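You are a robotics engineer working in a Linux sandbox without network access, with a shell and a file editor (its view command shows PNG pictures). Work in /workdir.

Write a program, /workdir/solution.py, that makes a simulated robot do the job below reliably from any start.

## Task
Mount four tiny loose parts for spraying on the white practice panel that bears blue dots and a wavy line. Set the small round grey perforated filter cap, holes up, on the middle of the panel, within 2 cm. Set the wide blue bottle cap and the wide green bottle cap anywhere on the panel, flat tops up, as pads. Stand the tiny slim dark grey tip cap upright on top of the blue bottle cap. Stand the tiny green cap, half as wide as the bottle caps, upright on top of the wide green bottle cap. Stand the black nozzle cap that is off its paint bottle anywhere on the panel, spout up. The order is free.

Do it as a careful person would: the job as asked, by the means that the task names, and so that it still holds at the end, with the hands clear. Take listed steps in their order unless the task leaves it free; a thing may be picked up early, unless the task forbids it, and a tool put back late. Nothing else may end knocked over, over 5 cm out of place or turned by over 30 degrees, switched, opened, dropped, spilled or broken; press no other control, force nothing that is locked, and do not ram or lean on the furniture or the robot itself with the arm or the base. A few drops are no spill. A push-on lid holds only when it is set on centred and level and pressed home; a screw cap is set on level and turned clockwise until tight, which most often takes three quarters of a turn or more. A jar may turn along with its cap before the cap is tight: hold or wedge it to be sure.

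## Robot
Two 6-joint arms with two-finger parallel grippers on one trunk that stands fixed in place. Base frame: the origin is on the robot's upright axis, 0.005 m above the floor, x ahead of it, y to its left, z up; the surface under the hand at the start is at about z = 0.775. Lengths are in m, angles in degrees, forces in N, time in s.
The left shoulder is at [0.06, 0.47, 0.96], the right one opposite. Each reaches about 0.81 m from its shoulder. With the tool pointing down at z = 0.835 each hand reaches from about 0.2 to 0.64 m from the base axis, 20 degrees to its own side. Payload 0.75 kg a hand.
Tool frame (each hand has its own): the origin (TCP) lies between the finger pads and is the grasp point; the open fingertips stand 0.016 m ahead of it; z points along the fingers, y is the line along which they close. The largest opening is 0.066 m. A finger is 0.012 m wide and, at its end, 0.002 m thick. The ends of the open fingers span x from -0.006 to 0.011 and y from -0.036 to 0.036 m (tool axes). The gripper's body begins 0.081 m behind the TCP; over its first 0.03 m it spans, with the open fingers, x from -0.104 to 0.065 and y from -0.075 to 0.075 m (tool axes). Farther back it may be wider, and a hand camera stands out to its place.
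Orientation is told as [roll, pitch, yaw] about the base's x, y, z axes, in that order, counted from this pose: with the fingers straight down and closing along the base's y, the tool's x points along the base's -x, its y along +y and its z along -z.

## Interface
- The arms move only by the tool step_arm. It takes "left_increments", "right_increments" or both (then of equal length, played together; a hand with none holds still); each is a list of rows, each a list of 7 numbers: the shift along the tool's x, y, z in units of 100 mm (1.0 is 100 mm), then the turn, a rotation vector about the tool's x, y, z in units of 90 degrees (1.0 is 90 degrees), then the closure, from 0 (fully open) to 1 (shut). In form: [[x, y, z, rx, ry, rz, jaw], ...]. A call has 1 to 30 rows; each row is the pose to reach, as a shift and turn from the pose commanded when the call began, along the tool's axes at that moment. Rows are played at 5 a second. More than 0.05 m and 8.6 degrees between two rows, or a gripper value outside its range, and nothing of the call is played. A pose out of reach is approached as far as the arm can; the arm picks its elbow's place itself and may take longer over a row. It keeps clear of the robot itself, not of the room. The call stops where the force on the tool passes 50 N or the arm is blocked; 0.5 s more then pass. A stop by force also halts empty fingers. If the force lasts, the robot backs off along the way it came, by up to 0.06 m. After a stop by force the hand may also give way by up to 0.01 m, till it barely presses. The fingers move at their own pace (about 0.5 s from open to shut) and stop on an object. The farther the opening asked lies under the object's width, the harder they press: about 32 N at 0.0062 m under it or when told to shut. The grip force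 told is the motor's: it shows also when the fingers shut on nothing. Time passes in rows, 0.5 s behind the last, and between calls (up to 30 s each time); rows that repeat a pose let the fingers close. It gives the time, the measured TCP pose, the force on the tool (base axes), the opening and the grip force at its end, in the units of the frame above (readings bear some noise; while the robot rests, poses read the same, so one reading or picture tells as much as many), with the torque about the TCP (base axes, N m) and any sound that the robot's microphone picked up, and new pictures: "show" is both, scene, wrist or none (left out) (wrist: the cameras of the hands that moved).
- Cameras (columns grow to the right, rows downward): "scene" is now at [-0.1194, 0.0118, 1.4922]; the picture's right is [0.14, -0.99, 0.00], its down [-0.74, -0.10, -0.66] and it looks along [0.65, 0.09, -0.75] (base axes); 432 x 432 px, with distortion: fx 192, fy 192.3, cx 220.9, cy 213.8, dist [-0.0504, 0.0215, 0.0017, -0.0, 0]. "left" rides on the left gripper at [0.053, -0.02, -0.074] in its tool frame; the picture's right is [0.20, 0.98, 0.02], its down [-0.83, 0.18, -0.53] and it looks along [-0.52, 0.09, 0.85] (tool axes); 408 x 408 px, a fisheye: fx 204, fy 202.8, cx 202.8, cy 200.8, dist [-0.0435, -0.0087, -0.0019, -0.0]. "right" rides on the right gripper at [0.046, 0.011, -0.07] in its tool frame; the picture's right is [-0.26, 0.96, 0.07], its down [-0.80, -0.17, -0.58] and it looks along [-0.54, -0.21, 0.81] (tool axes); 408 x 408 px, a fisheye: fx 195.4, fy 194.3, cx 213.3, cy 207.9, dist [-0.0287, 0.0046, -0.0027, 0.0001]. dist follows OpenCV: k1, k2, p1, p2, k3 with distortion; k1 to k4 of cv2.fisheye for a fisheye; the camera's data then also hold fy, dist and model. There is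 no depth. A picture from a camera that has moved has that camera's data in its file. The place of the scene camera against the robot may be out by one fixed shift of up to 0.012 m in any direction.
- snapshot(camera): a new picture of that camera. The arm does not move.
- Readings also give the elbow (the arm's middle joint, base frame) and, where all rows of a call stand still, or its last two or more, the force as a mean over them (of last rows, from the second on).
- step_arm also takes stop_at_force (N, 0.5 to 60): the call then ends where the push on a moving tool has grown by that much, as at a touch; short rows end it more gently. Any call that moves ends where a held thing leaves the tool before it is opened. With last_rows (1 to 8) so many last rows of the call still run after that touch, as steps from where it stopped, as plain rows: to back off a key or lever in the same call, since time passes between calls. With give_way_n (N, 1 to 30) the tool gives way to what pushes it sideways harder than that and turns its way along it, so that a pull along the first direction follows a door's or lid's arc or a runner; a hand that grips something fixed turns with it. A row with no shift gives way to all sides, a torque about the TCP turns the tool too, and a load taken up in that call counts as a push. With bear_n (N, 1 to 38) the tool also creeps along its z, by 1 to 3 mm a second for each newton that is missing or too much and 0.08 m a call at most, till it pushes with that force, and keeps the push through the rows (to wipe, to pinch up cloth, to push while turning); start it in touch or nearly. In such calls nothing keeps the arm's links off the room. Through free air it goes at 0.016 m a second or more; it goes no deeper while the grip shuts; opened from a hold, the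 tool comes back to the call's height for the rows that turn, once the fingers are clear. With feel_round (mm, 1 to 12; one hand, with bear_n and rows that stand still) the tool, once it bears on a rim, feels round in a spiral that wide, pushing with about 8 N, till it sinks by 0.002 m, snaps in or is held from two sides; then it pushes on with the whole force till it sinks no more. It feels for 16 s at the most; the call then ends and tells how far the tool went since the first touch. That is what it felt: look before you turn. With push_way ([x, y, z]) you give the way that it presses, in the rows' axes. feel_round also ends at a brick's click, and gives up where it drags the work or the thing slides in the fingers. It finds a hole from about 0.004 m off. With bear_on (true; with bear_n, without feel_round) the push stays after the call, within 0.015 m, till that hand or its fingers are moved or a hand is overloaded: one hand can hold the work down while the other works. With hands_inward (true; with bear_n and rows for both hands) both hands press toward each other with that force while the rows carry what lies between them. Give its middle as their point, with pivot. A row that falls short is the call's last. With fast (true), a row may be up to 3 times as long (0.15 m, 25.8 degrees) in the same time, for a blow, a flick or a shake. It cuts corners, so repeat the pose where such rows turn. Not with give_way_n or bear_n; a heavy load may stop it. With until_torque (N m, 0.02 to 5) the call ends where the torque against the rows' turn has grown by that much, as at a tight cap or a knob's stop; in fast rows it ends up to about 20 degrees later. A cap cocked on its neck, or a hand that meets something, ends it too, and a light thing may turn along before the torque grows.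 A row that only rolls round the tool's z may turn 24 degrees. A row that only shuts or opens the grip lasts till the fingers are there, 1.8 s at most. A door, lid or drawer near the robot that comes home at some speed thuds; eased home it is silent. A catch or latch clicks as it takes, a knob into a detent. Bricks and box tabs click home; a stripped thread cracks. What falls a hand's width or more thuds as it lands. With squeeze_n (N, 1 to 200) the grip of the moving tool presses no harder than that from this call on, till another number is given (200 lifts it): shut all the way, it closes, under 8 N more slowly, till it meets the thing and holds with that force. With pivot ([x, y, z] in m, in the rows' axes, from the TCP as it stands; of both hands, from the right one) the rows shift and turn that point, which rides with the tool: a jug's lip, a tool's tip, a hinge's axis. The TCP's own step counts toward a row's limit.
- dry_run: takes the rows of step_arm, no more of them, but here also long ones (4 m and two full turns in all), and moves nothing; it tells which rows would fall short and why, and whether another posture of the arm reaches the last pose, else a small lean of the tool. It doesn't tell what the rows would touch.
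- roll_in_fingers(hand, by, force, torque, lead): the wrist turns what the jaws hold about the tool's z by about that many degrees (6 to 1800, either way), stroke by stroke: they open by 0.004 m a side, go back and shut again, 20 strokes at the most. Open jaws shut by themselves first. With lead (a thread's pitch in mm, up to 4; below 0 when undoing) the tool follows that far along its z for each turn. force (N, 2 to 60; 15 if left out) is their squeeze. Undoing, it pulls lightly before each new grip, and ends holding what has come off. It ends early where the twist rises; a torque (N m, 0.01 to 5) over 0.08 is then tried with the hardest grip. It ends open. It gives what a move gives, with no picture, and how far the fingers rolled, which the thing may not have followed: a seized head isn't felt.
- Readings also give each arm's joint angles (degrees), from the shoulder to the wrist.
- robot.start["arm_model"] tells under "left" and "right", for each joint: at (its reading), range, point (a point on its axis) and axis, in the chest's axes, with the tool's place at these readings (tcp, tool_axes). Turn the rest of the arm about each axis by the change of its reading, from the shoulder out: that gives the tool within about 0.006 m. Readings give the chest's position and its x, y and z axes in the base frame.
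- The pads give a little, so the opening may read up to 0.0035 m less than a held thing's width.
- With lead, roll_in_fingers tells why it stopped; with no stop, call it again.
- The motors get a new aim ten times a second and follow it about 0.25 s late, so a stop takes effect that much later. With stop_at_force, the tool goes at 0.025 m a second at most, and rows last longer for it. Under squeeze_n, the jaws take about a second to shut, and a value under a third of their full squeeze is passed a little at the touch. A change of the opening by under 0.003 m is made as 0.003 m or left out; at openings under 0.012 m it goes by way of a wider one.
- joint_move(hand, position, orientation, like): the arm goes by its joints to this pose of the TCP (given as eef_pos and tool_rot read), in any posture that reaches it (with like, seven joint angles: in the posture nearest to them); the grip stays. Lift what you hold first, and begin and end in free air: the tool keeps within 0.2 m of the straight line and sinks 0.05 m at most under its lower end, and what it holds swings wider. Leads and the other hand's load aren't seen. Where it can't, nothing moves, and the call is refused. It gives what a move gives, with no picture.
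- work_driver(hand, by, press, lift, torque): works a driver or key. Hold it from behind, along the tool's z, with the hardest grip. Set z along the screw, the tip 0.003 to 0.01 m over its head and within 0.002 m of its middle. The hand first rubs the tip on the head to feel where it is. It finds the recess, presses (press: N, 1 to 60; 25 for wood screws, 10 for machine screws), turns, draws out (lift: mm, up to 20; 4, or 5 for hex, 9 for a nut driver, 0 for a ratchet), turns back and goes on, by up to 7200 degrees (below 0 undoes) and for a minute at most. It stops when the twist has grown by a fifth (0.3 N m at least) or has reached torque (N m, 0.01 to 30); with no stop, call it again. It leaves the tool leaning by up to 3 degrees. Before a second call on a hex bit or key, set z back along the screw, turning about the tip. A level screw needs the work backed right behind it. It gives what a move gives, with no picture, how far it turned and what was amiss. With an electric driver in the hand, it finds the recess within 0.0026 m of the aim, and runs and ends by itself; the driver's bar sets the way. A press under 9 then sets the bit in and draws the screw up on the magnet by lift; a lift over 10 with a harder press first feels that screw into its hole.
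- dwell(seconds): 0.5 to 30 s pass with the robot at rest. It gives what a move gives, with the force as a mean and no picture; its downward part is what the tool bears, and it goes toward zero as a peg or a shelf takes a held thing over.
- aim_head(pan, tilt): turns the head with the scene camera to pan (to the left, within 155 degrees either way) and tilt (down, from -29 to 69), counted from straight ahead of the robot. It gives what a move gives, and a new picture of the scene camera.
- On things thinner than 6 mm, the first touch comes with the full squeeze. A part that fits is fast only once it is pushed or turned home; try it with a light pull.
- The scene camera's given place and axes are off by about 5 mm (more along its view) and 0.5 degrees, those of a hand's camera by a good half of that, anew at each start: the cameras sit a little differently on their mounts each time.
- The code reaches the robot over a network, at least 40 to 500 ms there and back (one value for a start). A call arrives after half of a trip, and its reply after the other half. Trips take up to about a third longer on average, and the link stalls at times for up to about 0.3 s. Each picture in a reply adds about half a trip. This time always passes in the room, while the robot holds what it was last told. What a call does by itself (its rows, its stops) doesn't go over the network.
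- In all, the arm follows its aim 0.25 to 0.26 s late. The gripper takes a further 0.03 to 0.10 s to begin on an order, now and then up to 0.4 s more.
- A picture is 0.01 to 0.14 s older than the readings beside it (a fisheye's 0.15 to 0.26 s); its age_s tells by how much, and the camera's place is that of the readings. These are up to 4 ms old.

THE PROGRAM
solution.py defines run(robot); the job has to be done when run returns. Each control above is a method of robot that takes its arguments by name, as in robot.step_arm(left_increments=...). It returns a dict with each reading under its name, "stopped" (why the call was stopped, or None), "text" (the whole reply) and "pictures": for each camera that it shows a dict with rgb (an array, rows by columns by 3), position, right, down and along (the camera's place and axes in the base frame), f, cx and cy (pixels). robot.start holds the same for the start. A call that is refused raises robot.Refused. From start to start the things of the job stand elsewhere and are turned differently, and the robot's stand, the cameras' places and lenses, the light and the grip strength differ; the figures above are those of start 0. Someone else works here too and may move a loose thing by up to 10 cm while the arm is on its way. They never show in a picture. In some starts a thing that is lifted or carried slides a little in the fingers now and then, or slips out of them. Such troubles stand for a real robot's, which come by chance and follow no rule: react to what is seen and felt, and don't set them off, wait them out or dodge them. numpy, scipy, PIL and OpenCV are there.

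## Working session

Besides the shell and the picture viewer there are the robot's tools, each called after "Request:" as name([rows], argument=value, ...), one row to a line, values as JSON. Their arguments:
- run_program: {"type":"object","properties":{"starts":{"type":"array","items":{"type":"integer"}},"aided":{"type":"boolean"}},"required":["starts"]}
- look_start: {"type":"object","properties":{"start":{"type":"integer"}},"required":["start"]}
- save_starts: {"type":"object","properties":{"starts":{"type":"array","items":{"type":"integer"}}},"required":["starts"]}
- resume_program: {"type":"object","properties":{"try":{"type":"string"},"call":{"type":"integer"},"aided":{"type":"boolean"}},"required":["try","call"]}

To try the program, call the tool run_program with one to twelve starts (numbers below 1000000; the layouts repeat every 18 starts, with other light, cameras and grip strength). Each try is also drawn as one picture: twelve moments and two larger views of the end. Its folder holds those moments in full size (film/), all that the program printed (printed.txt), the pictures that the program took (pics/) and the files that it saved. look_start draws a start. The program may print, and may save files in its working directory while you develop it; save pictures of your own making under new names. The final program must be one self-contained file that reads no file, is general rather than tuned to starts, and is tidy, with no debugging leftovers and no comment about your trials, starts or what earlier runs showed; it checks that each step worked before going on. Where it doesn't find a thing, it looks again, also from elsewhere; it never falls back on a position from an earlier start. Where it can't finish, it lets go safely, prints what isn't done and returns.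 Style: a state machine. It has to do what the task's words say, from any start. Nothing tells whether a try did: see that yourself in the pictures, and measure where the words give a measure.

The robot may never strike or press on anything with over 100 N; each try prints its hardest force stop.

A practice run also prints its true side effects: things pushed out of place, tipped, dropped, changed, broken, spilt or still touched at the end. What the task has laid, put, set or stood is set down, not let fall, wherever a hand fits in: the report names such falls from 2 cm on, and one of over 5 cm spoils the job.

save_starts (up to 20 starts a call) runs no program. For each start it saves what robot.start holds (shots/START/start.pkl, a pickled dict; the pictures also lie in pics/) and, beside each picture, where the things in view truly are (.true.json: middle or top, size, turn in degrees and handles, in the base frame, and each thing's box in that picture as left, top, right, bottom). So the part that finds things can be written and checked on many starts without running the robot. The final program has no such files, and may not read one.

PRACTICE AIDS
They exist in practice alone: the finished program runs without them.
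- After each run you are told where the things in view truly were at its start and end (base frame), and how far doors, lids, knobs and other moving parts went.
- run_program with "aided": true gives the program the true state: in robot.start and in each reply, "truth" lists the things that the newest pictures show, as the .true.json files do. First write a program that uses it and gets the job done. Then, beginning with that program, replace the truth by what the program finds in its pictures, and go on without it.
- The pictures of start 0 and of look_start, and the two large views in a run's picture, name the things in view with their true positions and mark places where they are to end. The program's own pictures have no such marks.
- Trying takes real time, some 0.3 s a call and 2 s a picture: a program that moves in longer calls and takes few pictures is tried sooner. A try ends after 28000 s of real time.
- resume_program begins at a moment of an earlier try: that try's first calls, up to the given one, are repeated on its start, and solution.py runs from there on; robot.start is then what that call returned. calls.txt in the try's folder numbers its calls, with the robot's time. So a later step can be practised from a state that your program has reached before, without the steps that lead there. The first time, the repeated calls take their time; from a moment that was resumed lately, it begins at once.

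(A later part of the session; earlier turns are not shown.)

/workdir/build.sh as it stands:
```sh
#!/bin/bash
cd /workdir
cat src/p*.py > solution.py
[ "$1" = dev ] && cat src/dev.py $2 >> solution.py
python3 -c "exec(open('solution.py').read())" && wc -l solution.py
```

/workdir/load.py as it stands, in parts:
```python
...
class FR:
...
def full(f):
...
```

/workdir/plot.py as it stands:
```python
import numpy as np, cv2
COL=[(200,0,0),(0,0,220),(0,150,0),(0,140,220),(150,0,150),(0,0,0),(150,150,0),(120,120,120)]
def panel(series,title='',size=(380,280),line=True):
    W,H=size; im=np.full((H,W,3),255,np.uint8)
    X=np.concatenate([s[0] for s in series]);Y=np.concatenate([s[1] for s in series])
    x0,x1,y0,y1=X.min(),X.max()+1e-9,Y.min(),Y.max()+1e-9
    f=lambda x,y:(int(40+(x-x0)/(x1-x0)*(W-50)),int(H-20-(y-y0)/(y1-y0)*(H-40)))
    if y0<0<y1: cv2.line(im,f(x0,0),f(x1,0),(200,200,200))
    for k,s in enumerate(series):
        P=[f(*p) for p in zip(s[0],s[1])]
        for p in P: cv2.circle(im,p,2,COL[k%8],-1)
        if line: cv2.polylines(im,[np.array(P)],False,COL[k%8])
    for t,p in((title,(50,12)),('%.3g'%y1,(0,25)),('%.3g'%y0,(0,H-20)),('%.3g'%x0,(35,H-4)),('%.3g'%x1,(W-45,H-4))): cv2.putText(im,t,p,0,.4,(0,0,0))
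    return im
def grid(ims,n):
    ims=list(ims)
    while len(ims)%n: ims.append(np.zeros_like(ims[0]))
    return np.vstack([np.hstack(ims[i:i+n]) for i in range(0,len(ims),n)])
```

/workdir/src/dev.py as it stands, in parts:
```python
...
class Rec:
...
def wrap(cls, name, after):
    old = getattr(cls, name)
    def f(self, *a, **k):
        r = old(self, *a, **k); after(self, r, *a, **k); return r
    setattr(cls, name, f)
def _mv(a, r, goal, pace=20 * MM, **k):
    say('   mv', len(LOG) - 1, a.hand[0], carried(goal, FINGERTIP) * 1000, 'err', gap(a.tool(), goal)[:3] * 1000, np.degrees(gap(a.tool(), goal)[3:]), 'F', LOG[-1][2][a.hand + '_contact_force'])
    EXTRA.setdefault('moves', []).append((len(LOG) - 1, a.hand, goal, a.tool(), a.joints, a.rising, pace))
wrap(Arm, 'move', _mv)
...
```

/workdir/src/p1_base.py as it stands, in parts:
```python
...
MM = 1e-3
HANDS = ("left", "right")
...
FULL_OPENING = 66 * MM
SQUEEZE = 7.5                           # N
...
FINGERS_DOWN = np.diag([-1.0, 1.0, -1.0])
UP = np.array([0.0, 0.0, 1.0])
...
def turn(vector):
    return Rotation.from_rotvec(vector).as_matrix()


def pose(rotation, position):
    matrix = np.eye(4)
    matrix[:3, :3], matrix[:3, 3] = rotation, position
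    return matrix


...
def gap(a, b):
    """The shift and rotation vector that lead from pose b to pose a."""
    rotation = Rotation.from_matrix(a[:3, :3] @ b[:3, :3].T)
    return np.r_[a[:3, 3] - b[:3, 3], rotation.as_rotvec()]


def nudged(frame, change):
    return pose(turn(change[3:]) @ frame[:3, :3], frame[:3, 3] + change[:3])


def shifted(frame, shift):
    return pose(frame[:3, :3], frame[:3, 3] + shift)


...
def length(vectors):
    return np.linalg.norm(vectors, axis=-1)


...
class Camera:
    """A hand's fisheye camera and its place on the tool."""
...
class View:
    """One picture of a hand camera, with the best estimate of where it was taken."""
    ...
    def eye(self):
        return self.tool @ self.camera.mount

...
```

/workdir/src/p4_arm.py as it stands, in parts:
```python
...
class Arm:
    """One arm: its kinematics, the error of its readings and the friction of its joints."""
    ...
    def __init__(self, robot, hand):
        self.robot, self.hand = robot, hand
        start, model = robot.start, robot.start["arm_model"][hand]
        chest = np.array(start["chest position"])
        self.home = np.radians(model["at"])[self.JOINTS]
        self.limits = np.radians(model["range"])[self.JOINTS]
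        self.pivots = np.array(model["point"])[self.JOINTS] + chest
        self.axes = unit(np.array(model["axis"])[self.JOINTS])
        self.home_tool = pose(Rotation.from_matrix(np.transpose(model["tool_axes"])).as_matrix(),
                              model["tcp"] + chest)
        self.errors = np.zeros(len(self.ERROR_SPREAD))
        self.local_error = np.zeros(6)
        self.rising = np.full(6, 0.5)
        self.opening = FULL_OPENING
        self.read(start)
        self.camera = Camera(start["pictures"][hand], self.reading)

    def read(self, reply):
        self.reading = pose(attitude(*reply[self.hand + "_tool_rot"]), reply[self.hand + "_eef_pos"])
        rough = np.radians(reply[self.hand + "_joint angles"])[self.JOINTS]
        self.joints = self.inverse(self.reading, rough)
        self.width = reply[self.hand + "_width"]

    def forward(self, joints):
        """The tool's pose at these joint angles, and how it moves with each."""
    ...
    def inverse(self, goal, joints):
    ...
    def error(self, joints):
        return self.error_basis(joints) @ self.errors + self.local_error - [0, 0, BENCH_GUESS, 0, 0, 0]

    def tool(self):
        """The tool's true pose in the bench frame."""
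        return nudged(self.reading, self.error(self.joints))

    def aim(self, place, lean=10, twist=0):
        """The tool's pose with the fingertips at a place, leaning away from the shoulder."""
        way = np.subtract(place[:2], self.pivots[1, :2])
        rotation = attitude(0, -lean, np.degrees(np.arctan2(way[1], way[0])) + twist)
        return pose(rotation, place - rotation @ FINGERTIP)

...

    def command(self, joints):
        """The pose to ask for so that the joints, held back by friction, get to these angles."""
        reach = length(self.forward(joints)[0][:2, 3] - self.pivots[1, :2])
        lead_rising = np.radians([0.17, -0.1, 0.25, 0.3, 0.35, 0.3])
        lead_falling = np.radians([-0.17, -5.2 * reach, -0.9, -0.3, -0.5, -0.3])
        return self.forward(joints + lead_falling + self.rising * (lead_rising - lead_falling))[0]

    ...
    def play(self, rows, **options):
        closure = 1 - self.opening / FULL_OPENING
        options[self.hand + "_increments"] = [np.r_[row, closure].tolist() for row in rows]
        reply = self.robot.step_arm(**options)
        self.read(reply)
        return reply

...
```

View /workdir/runs/009_start0/film.png

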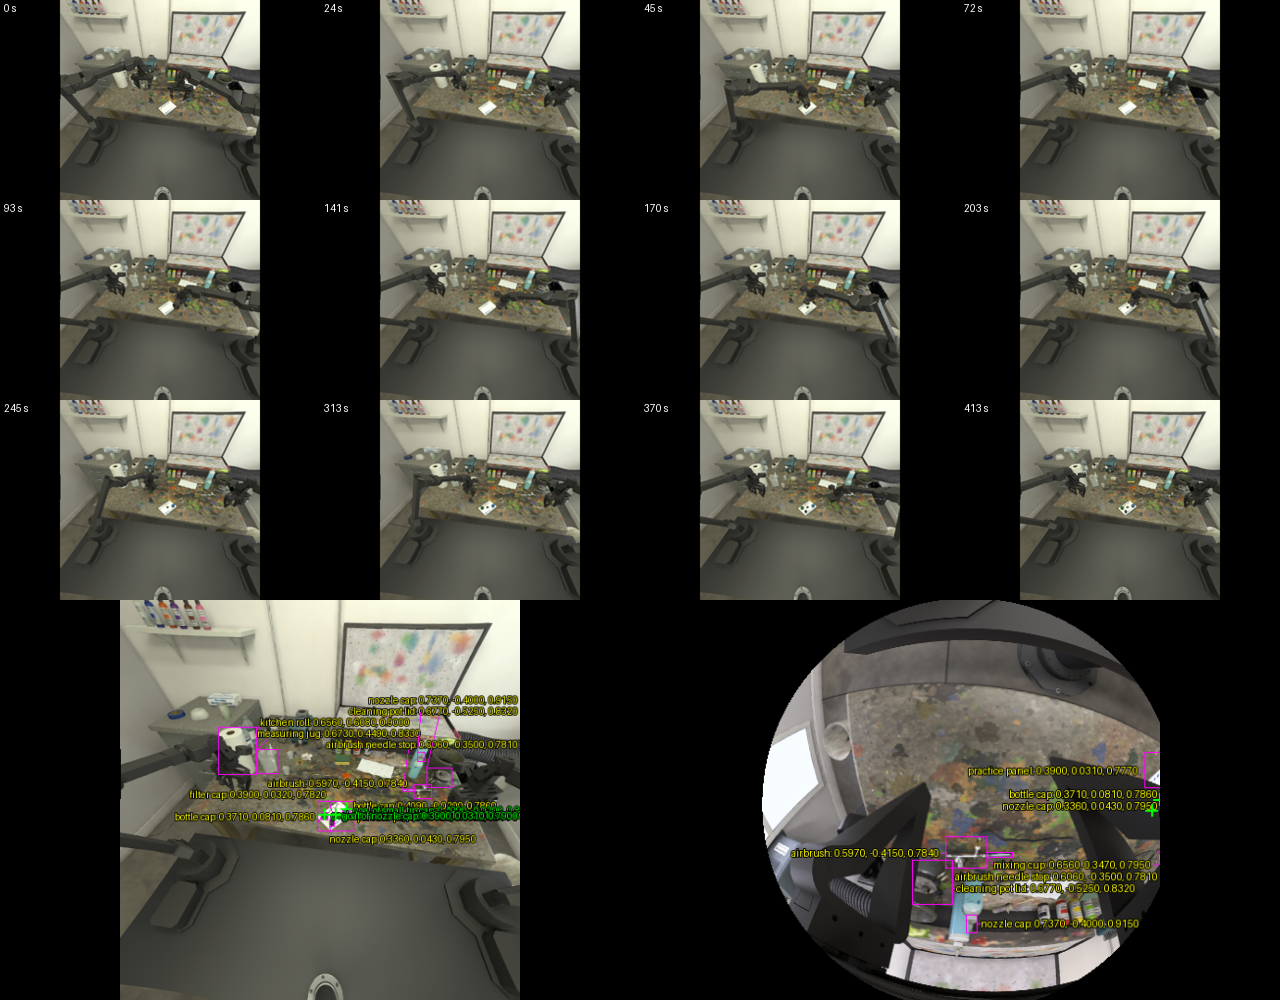

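```bash
cd /workdir && cat > b1.py <<'E'
from load import *
from plot import panel
def lags(f):
    L,X=pickle.load(open(f,'rb'));rb=FR(L[0][2]);out={}
    for h in HANDS:
        a=Arm(rb,h);q0=a.joints;rel=np.eye(4);R=[]
        for i,(n,k,r) in enumerate(L[1:],1):
            if h+'_increments' not in k:continue
            if r['stopped']:break
            rows=np.array(k[h+'_increments']);rs=[rel@pose(turn(w[3:6]*np.pi/2),w[:3]/10) for w in rows];rel=rs[-1]
            a.read(r);R.append((i,rs,a.joints,abs(rows[:,:6]).max()>0))
        from scipy.optimize import least_squares
        def res(x,full=False):
            c0=a.forward(q0+x)[0];o=[]
            for i,rs,q,m in R:
                t,J=a.forward(q);l=np.linalg.solve(J,gap(c0@rs[-1],t));re=length(t[:2,3]-a.pivots[1,:2])
                o.append(np.degrees(l)-[0,-.05-2.6*re,-.32,0,-.07,0])
            return (np.array(o)/[.2,1.2,.6,.3,.4,.3]).ravel()
        x=least_squares(res,np.zeros(6),diff_step=None,max_nfev=5).x;c0=a.forward(q0+x)[0]
        out[h]=[(i,np.degrees([a.inverse(c0@c,q) for c in rs]),np.degrees(q),m,length(a.forward(q)[0][:2,3]-a.pivots[1,:2])) for i,rs,q,m in R];print(h,np.degrees(x))
    return out
if __name__=='__main__':
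    D=[v for f in sys.argv[1:] for v in lags(f+'/log.pkl').values()];pickle.dump(D,open('v/lag.pkl','wb'))
    ims=[]
    for j in range(6):
        S=[]
        for R in D:
            dq=np.array([b[2][j]-a[2][j] for a,b in zip(R,R[1:]) if b[3]]);l=np.array([(b[1][-1,j]-b[2][j])/(b[4]/.5 if j==1 else 1) for b in R[1:] if b[3]])
            S.append((np.arcsinh(dq/.3),l))
        ims.append(panel(S,'j%d lag vs asinh(dq/.3)'%j,(520,400),False))
    cv2.imwrite('v/a.png',grid(ims,3))
    for a,b in list(zip(D[3],D[3][1:]))[24:60]:print(b[0],len(b[1]),'dc',b[1][-1]-a[1][-1],'dq',b[2]-a[2],'lag',b[1][-1]-b[2])
E
python3 b1.py runs/009_start0 runs/009_start1; sed -n '50,64p' runs/009_start0/calls.txt | cut -c1-150
```

```text
left [ 0.03 -0.67 -0.35  0.01 -0.03 -0.05]
right [ 0.03 -1.1  -0.45 -0.02  0.09  0.06]
left [-0.38 -0.15 -1.07  0.18  0.24 -0.16]
right [ 0.05 -0.71 -0.39 -0.03  0.12 -0.02]
52 18 dc [ -4.3  -28.79  56.61  -1.94 -18.17  -2.59] dq [ -4.31 -27.    55.12  -1.64 -17.26  -2.37] lag [-0.12 -1.97 -0.03 -0.14 -0.1  -0.04]
53 1 dc [ 0. -0. -0. -0.  0.  0.] dq [-0.01  0.01 -0.02 -0.    0.01 -0.01] lag [-0.11 -1.98 -0.01 -0.14 -0.11 -0.03]
54 10 dc [ 0.54  5.89  1.95  1.   -5.48  0.93] dq [ 0.28  4.13  1.98  0.69 -5.67  0.94] lag [ 0.15 -0.21 -0.04  0.17  0.07 -0.04]
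55 1 dc [0. 0. 0. 0. 0. 0.] dq [0. 0. 0. 0. 0. 0.] lag [ 0.15 -0.21 -0.04  0.17  0.07 -0.04]
56 9 dc [-0.42  2.52  0.82 -0.99 -3.34 -1.06] dq [-0.26  2.61  0.76 -0.61 -3.19 -1.04] lag [-0.02 -0.3   0.01 -0.21 -0.07 -0.07]
57 5 dc [ 0.52 -1.91 -0.    0.8  -0.13  1.2 ] dq [ 0.23 -0.06  0.11  0.58 -0.22  0.84] lag [ 0.27 -2.15 -0.09  0.    0.02  0.29]
58 5 dc [-0.31  0.2  -1.24 -0.95  0.93 -0.87] dq [ 0.03  0.05 -0.7  -0.82  0.82 -0.34] lag [-0.06 -2.   -0.64 -0.12  0.13 -0.24]
59 8 dc [ 0.  0. -0.  0.  0.  0.] dq [-0.09  0.   -0.08  0.12 -0.02 -0.67] lag [ 0.03 -2.01 -0.55 -0.25  0.15  0.43]
60 1 dc [0. 0. 0. 0. 0. 0.] dq [0. 0. 0. 0. 0. 0.] lag [ 0.03 -2.01 -0.55 -0.25  0.15  0.43]
61 11 dc [-0.01 -5.23 -1.82  0.17  6.8  -0.02] dq [-0.06 -4.9  -1.73  0.1   6.73  0.08] lag [ 0.07 -2.33 -0.65 -0.17  0.22  0.33]
62 21 dc [ 21.88  14.92 -22.29  -0.32   9.24  -0.05] dq [ 21.79  13.   -22.46  -0.55   9.35   0.67] lag [ 0.15 -0.41 -0.48  0.06  0.11 -0.39]
63 1 dc [0. 0. 0. 0. 0. 0.] dq [0. 0. 0. 0. 0. 0.] lag [ 0.15 -0.41 -0.48  0.06  0.11 -0.39]
64 10 dc [-0.42  2.18  3.13  1.03 -4.95 -0.57] dq [-0.02  2.2   2.41  0.6  -4.39 -0.51] lag [-0.25 -0.44  0.24  0.48 -0.44 -0.46]
65 1 dc [0. 0. 0. 0. 0. 0.] dq [0. 0. 0. 0. 0. 0.] lag [-0.25 -0.44  0.24  0.48 -0.44 -0.46]
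66 7 dc [-0.06  1.12  0.11 -0.85 -1.46 -0.04] dq [-0.12  1.11  0.04 -0.25 -1.36 -0.37] lag [-0.18 -0.43  0.31 -0.12 -0.54 -0.12]
67 1 dc [0. 0. 0. 0. 0. 0.] dq [0. 0. 0. 0. 0. 0.] lag [-0.18 -0.43  0.31 -0.12 -0.54 -0.12]
68 3 dc [-0. -0.  0.  0. -0. -0.] dq [ 0.01 -0.02  0.17 -0.22 -0.36  0.04] lag [-0.2  -0.41  0.15  0.11 -0.18 -0.16]
69 13 dc [-0.06 -7.32 -4.09  0.34  8.75 -0.04] dq [-0.19 -5.12 -3.41  0.44  8.35 -0.25] lag [-0.06 -2.61 -0.53  0.    0.23  0.05]
70 1 dc [-0.  0. -0.  0.  0. -0.] dq [ 0.  0. -0.  0.  0.  0.] lag [-0.06 -2.61 -0.53  0.    0.23  0.05]
71 21 dc [-30.76   5.38  -4.22   0.51   1.56   1.51] dq [-30.77   3.42  -4.54   0.45   1.56   1.44] lag [-0.05 -0.66 -0.21  0.06  0.23  0.13]
72 1 dc [0. 0. 0. 0. 0. 0.] dq [0. 0. 0. 0. 0. 0.] lag [-0.05 -0.66 -0.21  0.06  0.23  0.13]
73 10 dc [ 0.51  2.62  3.   -0.82 -5.45 -1.03] dq [ 0.22  2.3   2.76 -0.61 -5.1  -0.77] lag [ 0.24 -0.34  0.03 -0.15 -0.12 -0.13]
74 1 dc [0. 0. 0. 0. 0. 0.] dq [0. 0. 0. 0. 0. 0.] lag [ 0.24 -0.34  0.03 -0.15 -0.12 -0.13]
75 9 dc [-0.27  2.39 -1.29  1.05 -2.32  0.91] dq [ 0.09  2.44 -0.88  0.93 -2.12  0.48] lag [-0.11 -0.39 -0.39 -0.04 -0.32  0.3 ]
76 6 dc [-0.24 -1.52  1.83 -1.08 -0.17 -0.78] dq [-0.32  0.09  1.51 -0.76 -0.43 -0.35] lag [-0.03 -1.99 -0.06 -0.36 -0.06 -0.14]
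77 6 dc [ 0.53 -1.07 -1.99  0.87  1.1   0.78] dq [ 0.3  -0.42 -1.39  0.3   0.93  0.55] lag [ 0.2  -2.64 -0.66  0.22  0.11  0.1 ]
78 8 dc [-0.  0. -0.  0.  0. -0.] dq [ 0.08  0.08 -0.35  0.12  0.27  0.32] lag [ 0.12 -2.72 -0.31  0.1  -0.17 -0.23]
79 1 dc [0. 0. 0. 0. 0. 0.] dq [0. 0. 0. 0. 0. 0.] lag [ 0.12 -2.72 -0.31  0.1  -0.17 -0.23]
50 100.0 s step_arm
51 100.8 s step_arm
52 133.5 s step_arm
53 134.3 s step_arm
54 137.8 s step_arm
55 138.6 s step_arm
56 141.1 s step_arm
57 142.7 s step_arm
58 144.2 s step_arm
59 147.8 s step_arm
60 148.6 s step_arm
61 151.6 s step_arm
62 155.1 s step_arm
63 155.9 s step_arm
64 158.8 s step_arm
```

View /workdir/v/a.png

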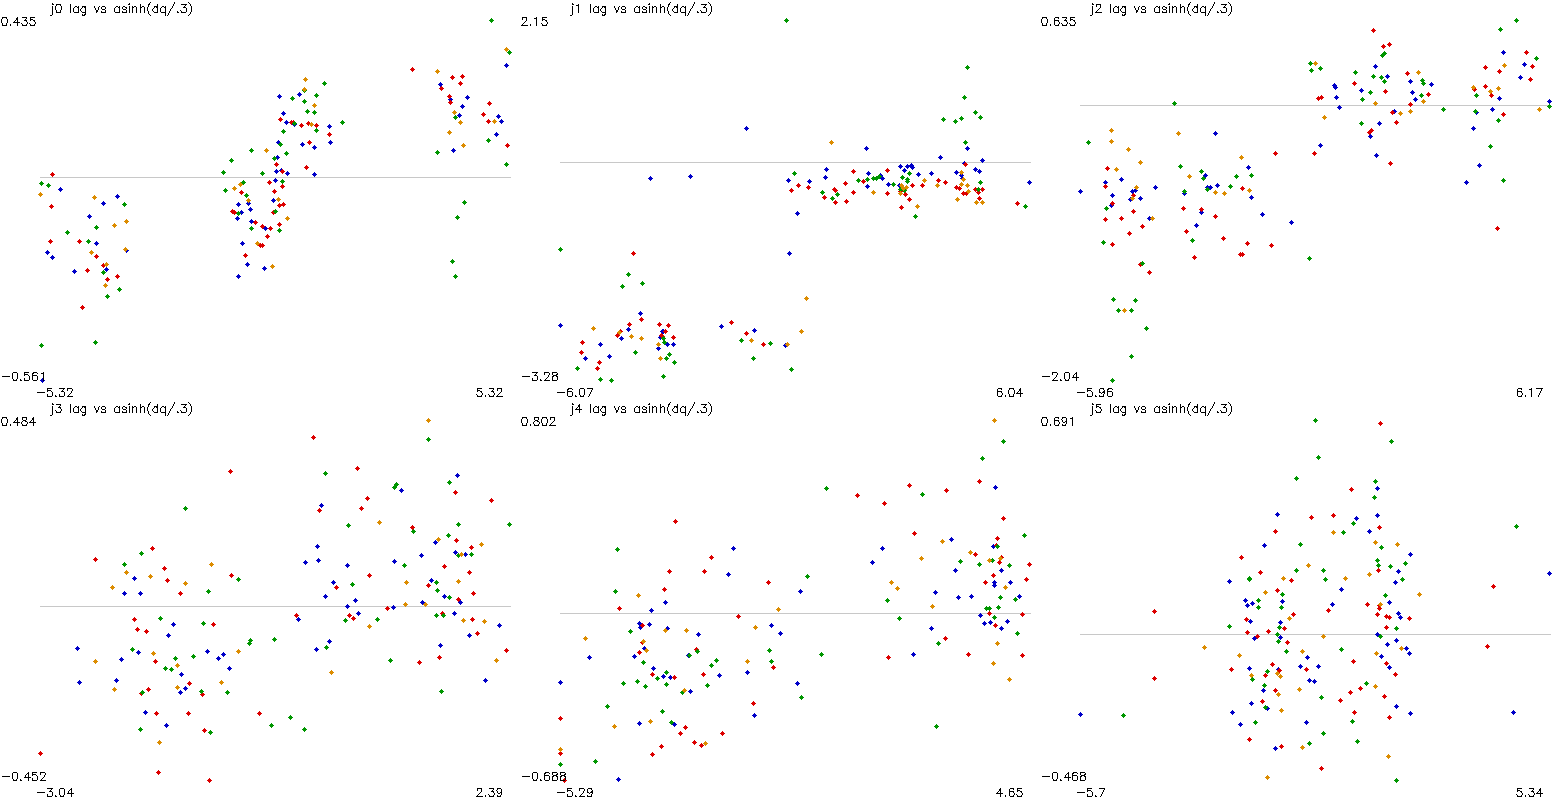

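```bash
cd /workdir && cat > probe1.py <<'E'

def run(robot):
    a=Arm(robot,'right');t0=time.time()
    g=shifted(a.aim(np.array([.42,-.15,.1])),.78*UP);q=a.inverse(g,a.joints)
    r=robot.joint_move(hand='right',position=g[:3,3].tolist(),orientation=Rotation.from_matrix(g[:3,:3]@FINGERS_DOWN).as_euler('xyz',degrees=True).tolist())
    cmd=[g,q];out=[]
    def go(tag,qs):
        rows=[gap(np.linalg.inv(cmd[0])@a.forward(x)[0],np.eye(4))*np.repeat([10,2/np.pi],3) for x in qs]
        a.play(rows);cmd[:]=a.forward(qs[-1])[0],qs[-1];out.append((tag,np.degrees(cmd[1]),np.degrees(a.joints)))
    m=np.radians([1,1,1,1,1,1])
    for s in [.06]*30+[-.06]*30:go('fine',[cmd[1]+m*s])
    for d in(.4,.8,1.5):
        for s in([1]*5+[-1]*5)*2:go('one%.1f'%d,[cmd[1]+m*s*d*np.array([1,.6,1,1,-1,1])])
    for s in[1,-1]*10:
        c=cmd[1]+np.radians(np.random.uniform(-.3,.3,6));go('wig',[c-m*np.array([.8,0,1.5,1.2,-1.5,1.2])]*2+[c])
    pickle.dump(out,open('log.pkl','wb'));print(time.time()-t0)
E
./build.sh dev probe1.py
```

```text
918 solution.py
```

Request:
run_program(starts=[0,1], aided=true)

```text
start 0: the program ran to its end; ended at 118 s after 141 calls; force stops 0; side effects: none; picture: runs/010_start0/film.png
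truly, at the start (base frame, m): filter cap middle [0.402, -0.083, 0.779], turned -165.0 degrees; practice panel middle [0.39, 0.031, 0.777], turned 138.0 degrees; bottle cap middle [0.51, -0.177, 0.783], turned -94.0 degrees; bottle cap middle [0.53, 0.223, 0.783], turned -105.0 degrees; small tip cap middle [0.464, -0.203, 0.785], turned -40.0 degrees; spare green cap middle [0.403, 0.286, 0.782], turned 101.0 degrees; nozzle cap middle [0.465, 0.215, 0.792], turned -88.0 degrees; mixing cup middle [0.656, 0.347, 0.795], turned -53.0 degrees; used cotton swab middle [0.668, 0.139, 0.777], turned -89.0 degrees; air hose middle [0.682, 0.04, 0.784]
truly, at the end (base frame, m): filter cap middle [0.402, -0.083, 0.779], turned -165.0 degrees; practice panel middle [0.39, 0.031, 0.777], turned 138.0 degrees; bottle cap middle [0.51, -0.177, 0.783], turned -94.0 degrees; bottle cap middle [0.53, 0.223, 0.783], turned -105.0 degrees; small tip cap middle [0.464, -0.203, 0.785], turned -40.0 degrees; spare green cap middle [0.403, 0.286, 0.782], turned 101.0 degrees; nozzle cap middle [0.465, 0.215, 0.792], turned -88.0 degrees; airbrush needle stop middle [0.606, -0.35, 0.781], turned to 0.0 degrees (shut 0.0, open 360.0); airbrush air button middle [0.625, -0.404, 0.785], slid to -0.0 (shut 0.0, open 0.002); air hose middle [0.682, 0.04, 0.784]; airbrush middle [0.597, -0.415, 0.784], turned -87.0 degrees; paper towel middle [0.772, -0.182, 0.777], its own corners [[0.742, -0.066, 0.78], [0.685, -0.265, 0.782], [0.8, -0.299, 0.781], [0.857, -0.1, 0.785]], 100% lying open; used cotton swab middle [0.668, 0.139, 0.777], turned -89.0 degrees; detail brush middle [0.673, -0.43, 0.778], turned 167.0 degrees; nozzle cap middle [0.737, -0.4, 0.915], turned -93.0 degrees;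 round squeeze bottle middle [0.737, -0.4, 0.84], turned -93.0 degrees
truly, parts that move: airbrush needle stop turns from 0 (shut) to 360 (open) degrees: 0 at the start, 0 to 0 on the way, 0 at the end; airbrush air button slides from 0 (shut) to 2 (open) mm: -0 at the start, -0 to -0 on the way, -0 at the end
81.30367302894592

start 1: the program ran to its end; ended at 157 s after 141 calls; force stops 0; side effects: none; picture: runs/010_start1/film.png
truly, at the start (base frame, m): filter cap middle [0.353, -0.212, 0.791], turned 47.0 degrees; practice panel middle [0.274, -0.052, 0.789], turned 74.0 degrees; bottle cap middle [0.473, -0.211, 0.795], turned -66.0 degrees; bottle cap middle [0.463, 0.182, 0.795], turned -94.0 degrees; small tip cap middle [0.379, -0.326, 0.797], turned -22.0 degrees; spare green cap middle [0.281, 0.124, 0.794], turned 111.0 degrees; nozzle cap middle [0.394, 0.17, 0.804], turned -104.0 degrees; airbrush needle stop middle [0.577, -0.381, 0.793], turned to 0.0 degrees (shut 0.0, open 360.0); used cotton swab middle [0.606, 0.11, 0.789], turned -85.0 degrees; air hose middle [0.611, 0.016, 0.796]; airbrush middle [0.572, -0.446, 0.796], turned -83.0 degrees; nozzle cap middle [0.711, -0.423, 0.927], turned -89.0 degrees
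truly, at the end (base frame, m): filter cap middle [0.353, -0.212, 0.791], turned 47.0 degrees; practice panel middle [0.274, -0.052, 0.789], turned 74.0 degrees; bottle cap middle [0.473, -0.211, 0.795], turned -66.0 degrees; bottle cap middle [0.463, 0.182, 0.795], turned -94.0 degrees; small tip cap middle [0.379, -0.326, 0.797], turned -22.0 degrees; spare green cap middle [0.281, 0.124, 0.794], turned 111.0 degrees; nozzle cap middle [0.394, 0.17, 0.804], turned -104.0 degrees; air hose middle [0.611, 0.016, 0.796]; airbrush needle stop middle [0.577, -0.381, 0.793], turned to 0.0 degrees (shut 0.0, open 360.0); used cotton swab middle [0.606, 0.11, 0.789], turned -85.0 degrees; paper towel middle [0.731, -0.203, 0.789], its own corners [[0.694, -0.089, 0.792], [0.65, -0.292, 0.794], [0.768, -0.317, 0.793], [0.81, -0.116, 0.797]], 100% lying open; airbrush air button middle [0.599, -0.434, 0.797], slid to -0.0 (shut 0.0, open 0.002); airbrush middle [0.572, -0.446, 0.796], turned -83.0 degrees; sponge middle [0.756, 0.009, 0.803]; detail brush middle [0.649, -0.457, 0.79], turned 170.0 degrees; round squeeze bottle middle [0.711, -0.423, 0.852], turned -89.0 degrees
truly, parts that move: airbrush needle stop turns from 0 (shut) to 360 (open) degrees: 0 at the start, 0 to 0 on the way, 0 at the end; airbrush air button slides from 0 (shut) to 2 (open) mm: -0 at the start, -0 to -0 on the way, -0 at the end
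104.33166646957397
```

```bash
cd /workdir && cat > b2.py <<'E'
from load import *
from plot import panel
ims=[]
D=[pickle.load(open(f,'rb')) for f in sorted(glob.glob('runs/010*/log.pkl'))]
for j in range(5):
    ims.append(panel([(np.array([c[j]-o[0][1][j] for t,c,q in o if t=='fine']),np.array([q[j]-o[0][1][j] for t,c,q in o if t=='fine'])) for o in D],'j%d q vs cmd'%j,(400,270)))
    ims[-1]=np.hstack([ims[-1],panel([(np.arange(len(o)),np.array([c[j]-q[j] for t,c,q in o])) for o in D],'lag',(1100,270))])
cv2.imwrite('v/a.png',grid(ims,1))
E
python3 b2.py
```

```text
(no output)
```

View /workdir/v/a.png

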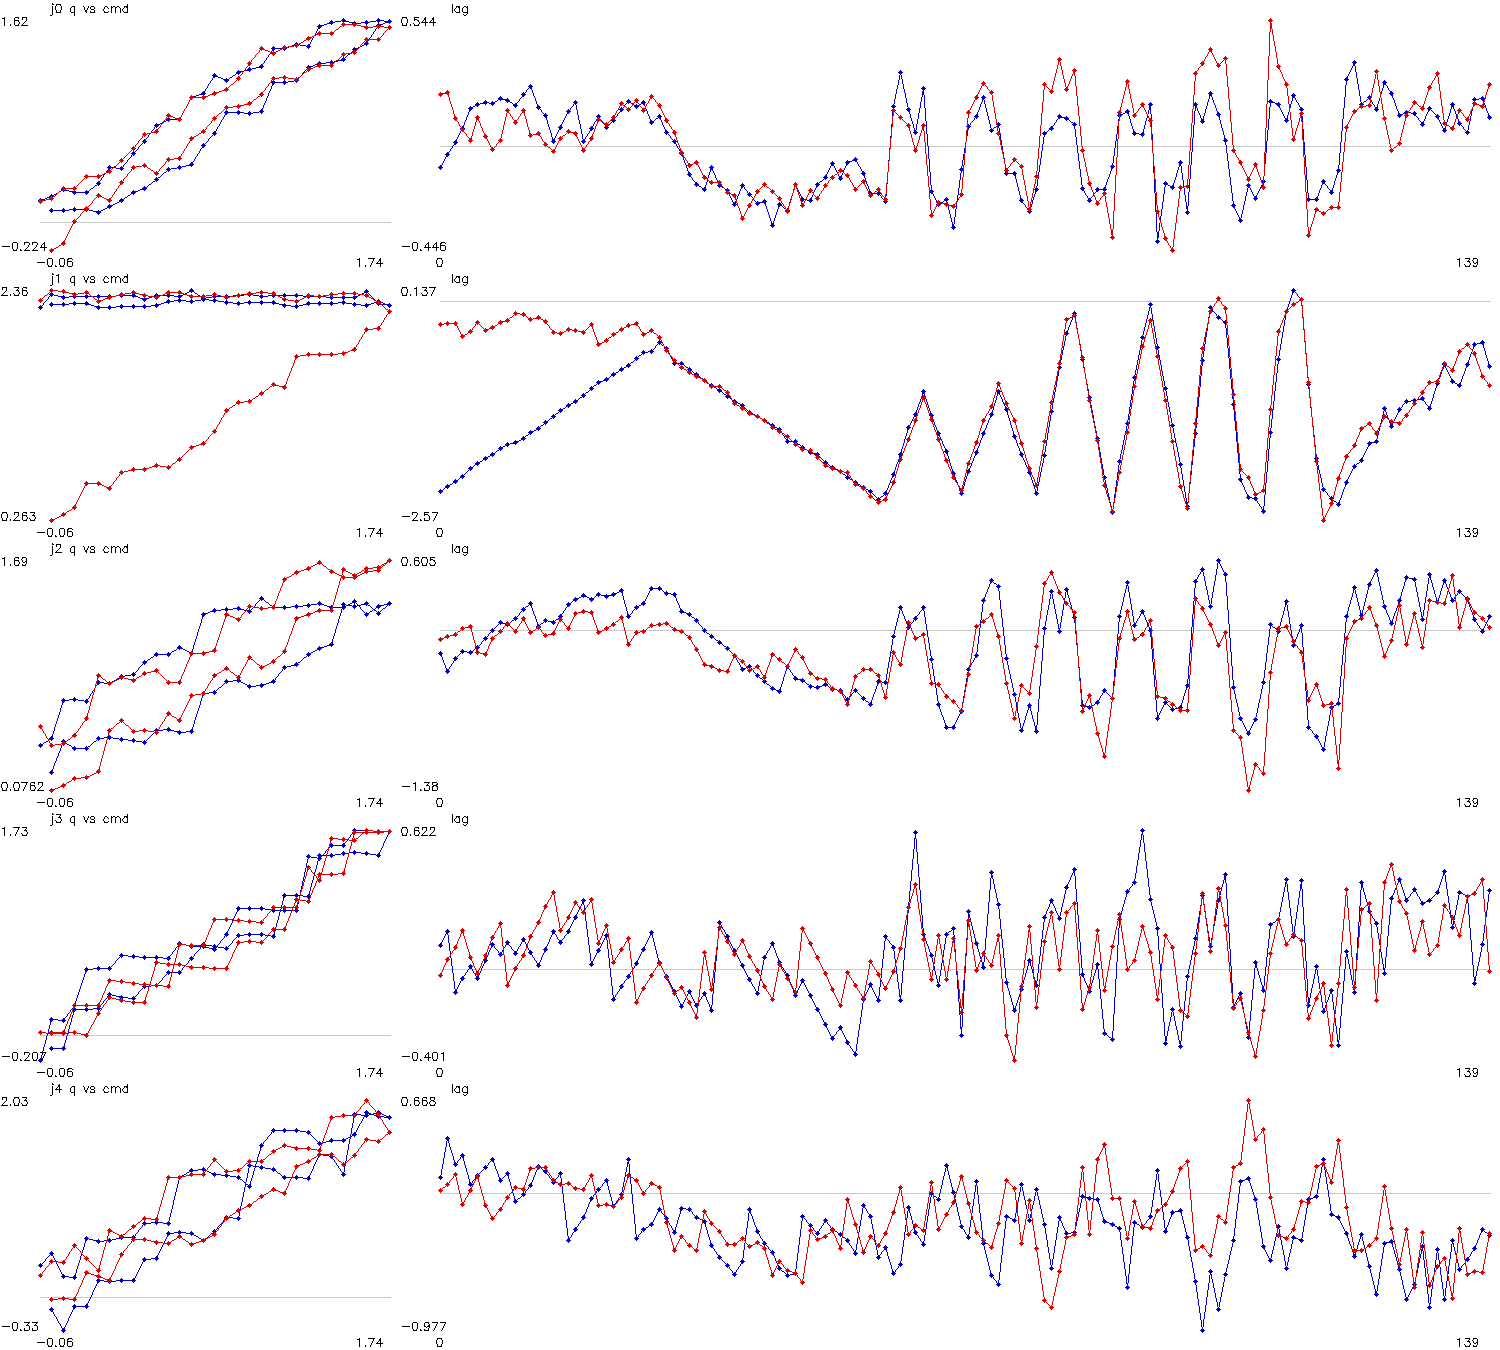

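```bash
cd /workdir && python3 - <<'E'
s=open('src/p4_arm.py').read()
s=s.replace("        self.rising = np.full(6, 0.5)\n","")
s=s.replace("        self.camera = Camera(start","        self.lead = np.mean(self.friction(self.joints), 0)\n        self.camera = Camera(start")
i=s.index("    def command(self")
s=s[:i]+'''    def friction(self, joints):
        """How far its command leads each joint while the angle falls, and while it rises."""
        reach = length(self.forward(joints)[0][:2, 3] - self.pivots[1, :2])
        return np.radians([[-0.13, -4.6 * reach, -0.65, -0.08, -0.22, -0.08],
                           [0.13, -0.25, 0.1, 0.08, 0.08, 0.08]])

    def follow(self, path, **options):
        """Play a list of joint angles, allowing for friction. Returns the robot's reply."""
        start = before = self.joints
        origin, rows = np.linalg.inv(self.forward(start + self.lead)[0]), []
        for joints in path:
            needed = np.where(joints < before, *self.friction(joints))
            self.lead += (needed - self.lead) * np.minimum(abs(joints - before) / 0.003, 1)
            step = gap(origin @ self.forward(joints + self.lead)[0], np.eye(4))
            rows.append([*step[:3] * 10, *step[3:] * 2 / np.pi, 1 - self.opening / FULL_OPENING])
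            before = joints
        options[self.hand + "_increments"] = np.round(rows, 7).tolist()
        reply = self.robot.step_arm(**options)
        self.read(reply)
        # Most of what a joint fell short is still in its command; a stop clears the command.
        fading = 0.3 * np.minimum(abs(self.joints - start) / 0.02, 1)
        self.lead += (before - self.joints) * (1 - fading)
        if reply["stopped"]:
            self.lead[:] = 0
        return reply

    def move(self, goal, pace=20 * MM):
        """Go straight to a true pose. Returns whether the arm got there without a stop."""
        start = self.tool()
        change = gap(goal, start)
        count = 2 + int(max(length(change[:3]) / pace, length(change[3:]) / 0.07))
        speeds = np.r_[0.5, np.ones(count - 2), 0.5]
        path, joints = [], self.joints
        for share in np.cumsum(speeds) / speeds.sum():
            for _ in range(2):
                joints = self.inverse(nudged(nudged(start, share * change), -self.error(joints)), joints)
            path.append(joints)
        return not any(self.follow(path[k:k + 30])["stopped"] for k in range(0, count, 30))

    def settle(self, goal, tolerance=1.2 * MM):
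        """Work the tool onto a place near by, without turning the stiff shoulder back."""
        for _ in range(8):
            miss = gap(goal, self.tool())[:3]
            if length(miss) < tolerance:
                break
            rates = self.forward(self.joints)[1][:3]
            rates[:, 1] *= rates[:, 1] @ miss > 0 and self.lead[1] > -0.015
            if self.follow([self.joints + 0.8 * np.linalg.pinv(rates) @ miss])["stopped"]:
                return False
        return True

    def set_fingers(self, opening):
        self.opening = min(opening, FULL_OPENING)
        self.follow([self.joints] * (2 if opening else 4), squeeze_n=SQUEEZE)

    def view(self):
        return View(self, self.follow([self.joints], show="wrist")["pictures"][self.hand])


'''
open('src/p4_arm.py','w').write(s)
s=open('src/dev.py').read().replace("a.rising","a.lead.copy()");open('src/dev.py','w').write(s)
E
cat > probe1.py <<'E'

def run(robot):
    a=Arm(Rec(robot),'right');b=Arm(Rec(robot),'left');t0=time.time();b.move(b.aim(np.array([.3,.4,.21]),0));out=[]
    rng=np.random.default_rng();E=[]
    wrap(Arm,'follow',lambda s,r,*x,**k:E.append(a.tool()))
    for k in range(14):
        p=np.array([rng.uniform(.27,.47),rng.uniform(-.3,.02),.08]);g=a.aim(p,np.clip((length(p[:2]-[.06,-.47])-.5)*220,0,40))
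        a.opening=.066;a.move(shifted(g,.045*UP));a.move(shifted(g,.02*UP),8*MM);E.clear();a.move(g,6*MM);a.settle(g)
        if k%3==0:a.set_fingers(0.02)
        out.append((k%3==0,[gap(e,g)[:3]@np.c_[np.cross(g[:3,1],UP),g[:3,1],UP]*1000 for e in E]))
    pickle.dump(out,open('log.pkl','wb'));print(time.time()-t0)
E
./build.sh dev probe1.py
```

```text
929 solution.py
```

Request:
run_program(starts=[0,1,2,3], aided=true)

```text
start 0: the program ran to its end; ended at 107 s after 61 calls; force stops 0; side effects: none; picture: runs/011_start0/film.png
truly, at the start (base frame, m): filter cap middle [0.402, -0.083, 0.779], turned -165.0 degrees; practice panel middle [0.39, 0.031, 0.777], turned 138.0 degrees; bottle cap middle [0.51, -0.177, 0.783], turned -94.0 degrees; bottle cap middle [0.53, 0.223, 0.783], turned -105.0 degrees; small tip cap middle [0.464, -0.203, 0.785], turned -40.0 degrees; spare green cap middle [0.403, 0.286, 0.782], turned 101.0 degrees; nozzle cap middle [0.465, 0.215, 0.792], turned -88.0 degrees; mixing cup middle [0.656, 0.347, 0.795], turned -53.0 degrees; used cotton swab middle [0.668, 0.139, 0.777], turned -89.0 degrees; air hose middle [0.682, 0.04, 0.784]
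truly, at the end (base frame, m): filter cap middle [0.402, -0.083, 0.779], turned -165.0 degrees; practice panel middle [0.39, 0.031, 0.777], turned 138.0 degrees; bottle cap middle [0.51, -0.177, 0.783], turned -94.0 degrees; bottle cap middle [0.53, 0.223, 0.783], turned -105.0 degrees; small tip cap middle [0.464, -0.203, 0.785], turned -40.0 degrees; spare green cap middle [0.403, 0.286, 0.782], turned 101.0 degrees; nozzle cap middle [0.465, 0.215, 0.792], turned -88.0 degrees; air hose middle [0.682, 0.04, 0.784]; used cotton swab middle [0.668, 0.139, 0.777], turned -89.0 degrees; mixing cup middle [0.656, 0.347, 0.795], turned -53.0 degrees; measuring jug middle [0.673, 0.449, 0.833], turned -127.0 degrees; kitchen roll middle [0.656, 0.608, 0.9], turned 137.0 degrees; airbrush needle stop middle [0.606, -0.35, 0.781], turned to 0.0 degrees (shut 0.0, open 360.0)
truly, parts that move: airbrush needle stop turns from 0 (shut) to 360 (open) degrees: 0 at the start, 0 to 0 on the way, 0 at the end
73.00699925422668

start 1: the program ran to its end; ended at 132 s after 68 calls; force stops 0; side effects: none; picture: runs/011_start1/film.png
truly, at the start (base frame, m): filter cap middle [0.353, -0.212, 0.791], turned 47.0 degrees; practice panel middle [0.274, -0.052, 0.789], turned 74.0 degrees; bottle cap middle [0.473, -0.211, 0.795], turned -66.0 degrees; bottle cap middle [0.463, 0.182, 0.795], turned -94.0 degrees; small tip cap middle [0.379, -0.326, 0.797], turned -22.0 degrees; spare green cap middle [0.281, 0.124, 0.794], turned 111.0 degrees; nozzle cap middle [0.394, 0.17, 0.804], turned -104.0 degrees; airbrush needle stop middle [0.577, -0.381, 0.793], turned to 0.0 degrees (shut 0.0, open 360.0); used cotton swab middle [0.606, 0.11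, 0.789], turned -85.0 degrees; air hose middle [0.611, 0.016, 0.796]; airbrush middle [0.572, -0.446, 0.796], turned -83.0 degrees; nozzle cap middle [0.711, -0.423, 0.927], turned -89.0 degrees
truly, at the end (base frame, m): filter cap middle [0.353, -0.212, 0.791], turned 47.0 degrees; practice panel middle [0.274, -0.052, 0.789], turned 74.0 degrees; bottle cap middle [0.473, -0.211, 0.795], turned -66.0 degrees; bottle cap middle [0.463, 0.182, 0.795], turned -94.0 degrees; small tip cap middle [0.379, -0.326, 0.797], turned -22.0 degrees; spare green cap middle [0.281, 0.124, 0.794], turned 111.0 degrees; nozzle cap middle [0.394, 0.17, 0.804], turned -104.0 degrees; air hose middle [0.611, 0.016, 0.796]; used cotton swab middle [0.606, 0.11, 0.789], turned -85.0 degrees; mixing cup middle [0.58, 0.319, 0.807], turned -74.0 degrees; measuring jug middle [0.652, 0.53, 0.845], turned -25.0 degrees; sponge middle [0.756, 0.009, 0.803]; paper towel middle [0.731, -0.203, 0.789], its own corners [[0.694, -0.089, 0.792], [0.65, -0.292, 0.794], [0.768, -0.317, 0.793], [0.81, -0.116, 0.797]], 100% lying open
truly, parts that move: airbrush needle stop turns from 0 (shut) to 360 (open) degrees: 0 at the start, 0 to 0 on the way, 0 at the end
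88.80063033103943

start 2: the program ran to its end; ended at 108 s after 57 calls; force stops 0; side effects: none; picture: runs/011_start2/film.png
truly, at the start (base frame, m): filter cap middle [0.406, -0.165, 0.777], turned 11.0 degrees; practice panel middle [0.321, 0.037, 0.774], turned -175.0 degrees; bottle cap middle [0.468, -0.157, 0.78], turned -93.0 degrees; bottle cap middle [0.454, 0.239, 0.78], turned -134.0 degrees; small tip cap middle [0.227, -0.063, 0.782], turned 138.0 degrees; spare green cap middle [0.308, 0.254, 0.779], turned 10.0 degrees; nozzle cap middle [0.39, 0.227, 0.789], turned -78.0 degrees; used cotton swab middle [0.601, 0.173, 0.774], turned -85.0 degrees; mixing cup middle [0.588, 0.376, 0.793], turned -51.0 degrees; airbrush needle stop middle [0.57, -0.318, 0.778], turned to 0.0 degrees (shut 0.0, open 360.0); air hose middle [0.64, 0.074, 0.781]; kitchen roll middle [0.351, 0.63, 0.893], turned 51.0 degrees; airbrush middle [0.565, -0.384, 0.781], turned -83.0 degrees
truly, at the end (base frame, m): filter cap middle [0.406, -0.165, 0.777], turned 11.0 degrees; practice panel middle [0.321, 0.037, 0.774], turned -175.0 degrees; bottle cap middle [0.468, -0.157, 0.78], turned -93.0 degrees; bottle cap middle [0.454, 0.239, 0.78], turned -134.0 degrees; small tip cap middle [0.227, -0.063, 0.782], turned 138.0 degrees; spare green cap middle [0.308, 0.254, 0.779], turned 10.0 degrees; nozzle cap middle [0.39, 0.227, 0.789], turned -78.0 degrees; kitchen roll middle [0.351, 0.63, 0.893], turned 51.0 degrees; air hose middle [0.64, 0.074, 0.781]; used cotton swab middle [0.601, 0.173, 0.774], turned -85.0 degrees; mixing cup middle [0.588, 0.376, 0.793], turned -51.0 degrees; paper towel middle [0.725, -0.141, 0.774],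 its own corners [[0.688, -0.026, 0.777], [0.644, -0.229, 0.779], [0.761, -0.255, 0.778], [0.805, -0.054, 0.782]], 100% lying open; airbrush needle stop middle [0.57, -0.318, 0.778], turned to 0.0 degrees (shut 0.0, open 360.0); sponge middle [0.751, 0.071, 0.789]; water bottle middle [0.549, 0.699, 0.871], turned -175.0 degrees; airbrush middle [0.565, -0.384, 0.781], turned -83.0 degrees
truly, parts that move: airbrush needle stop turns from 0 (shut) to 360 (open) degrees: 0 at the start, 0 to 0 on the way, 0 at the end
72.2808187007904

start 3: the program ran to its end; ended at 122 s after 72 calls; force stops 0; side effects: none; picture: runs/011_start3/film.png
truly, at the start (base frame, m): filter cap middle [0.357, -0.064, 0.777], turned -106.0 degrees; practice panel middle [0.325, 0.066, 0.774], turned 73.0 degrees; bottle cap middle [0.525, -0.135, 0.781], turned -68.0 degrees; bottle cap middle [0.479, 0.251, 0.781], turned -115.0 degrees; small tip cap middle [0.452, -0.129, 0.783], turned 162.0 degrees; spare green cap middle [0.407, 0.173, 0.779], turned -22.0 degrees; nozzle cap middle [0.403, 0.23, 0.789], turned -42.0 degrees; used cotton swab middle [0.635, 0.198, 0.774], turned -80.0 degrees; kitchen roll middle [0.455, 0.547, 0.88], turned 59.0 degrees; air hose middle [0.662, 0.102, 0.781]; mixing cup middle [0.635, 0.4, 0.793], turned -100.0 degrees; measuring jug middle [0.605, 0.526, 0.831], turned -42.0 degrees
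truly, at the end (base frame, m): filter cap middle [0.357, -0.064, 0.777], turned -106.0 degrees; practice panel middle [0.325, 0.066, 0.774], turned 73.0 degrees; bottle cap middle [0.525, -0.135, 0.781], turned -68.0 degrees; bottle cap middle [0.479, 0.251, 0.781], turned -115.0 degrees; small tip cap middle [0.452, -0.129, 0.783], turned 162.0 degrees; spare green cap middle [0.407, 0.173, 0.779], turned -22.0 degrees; nozzle cap middle [0.403, 0.23, 0.789], turned -42.0 degrees; kitchen roll middle [0.455, 0.547, 0.88], turned 59.0 degrees; air hose middle [0.662, 0.102, 0.781]; airbrush needle stop middle [0.649, -0.294, 0.778], turned to 0.0 degrees (shut 0.0, open 360.0); used cotton swab middle [0.635, 0.198, 0.774], turned -80.0 degrees; paper towel middle [0.787, -0.103, 0.774], its own corners [[0.74, 0.008, 0.778], [0.714, -0.198, 0.779], [0.833, -0.214, 0.778], [0.858, -0.009, 0.782]], 100% lying open; airbrush middle [0.649, -0.359, 0.781], turned -78.0 degrees; measuring jug middle [0.605, 0.526, 0.831], turned -42.0 degrees; sponge middle [0.793, 0.11, 0.789]; mixing cup middle [0.635, 0.4, 0.793], turned -100.0 degrees
truly, parts that move: airbrush needle stop turns from 0 (shut) to 360 (open) degrees: 0 at the start, 0 to 0 on the way, 0 at the end
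81.80355191230774
```

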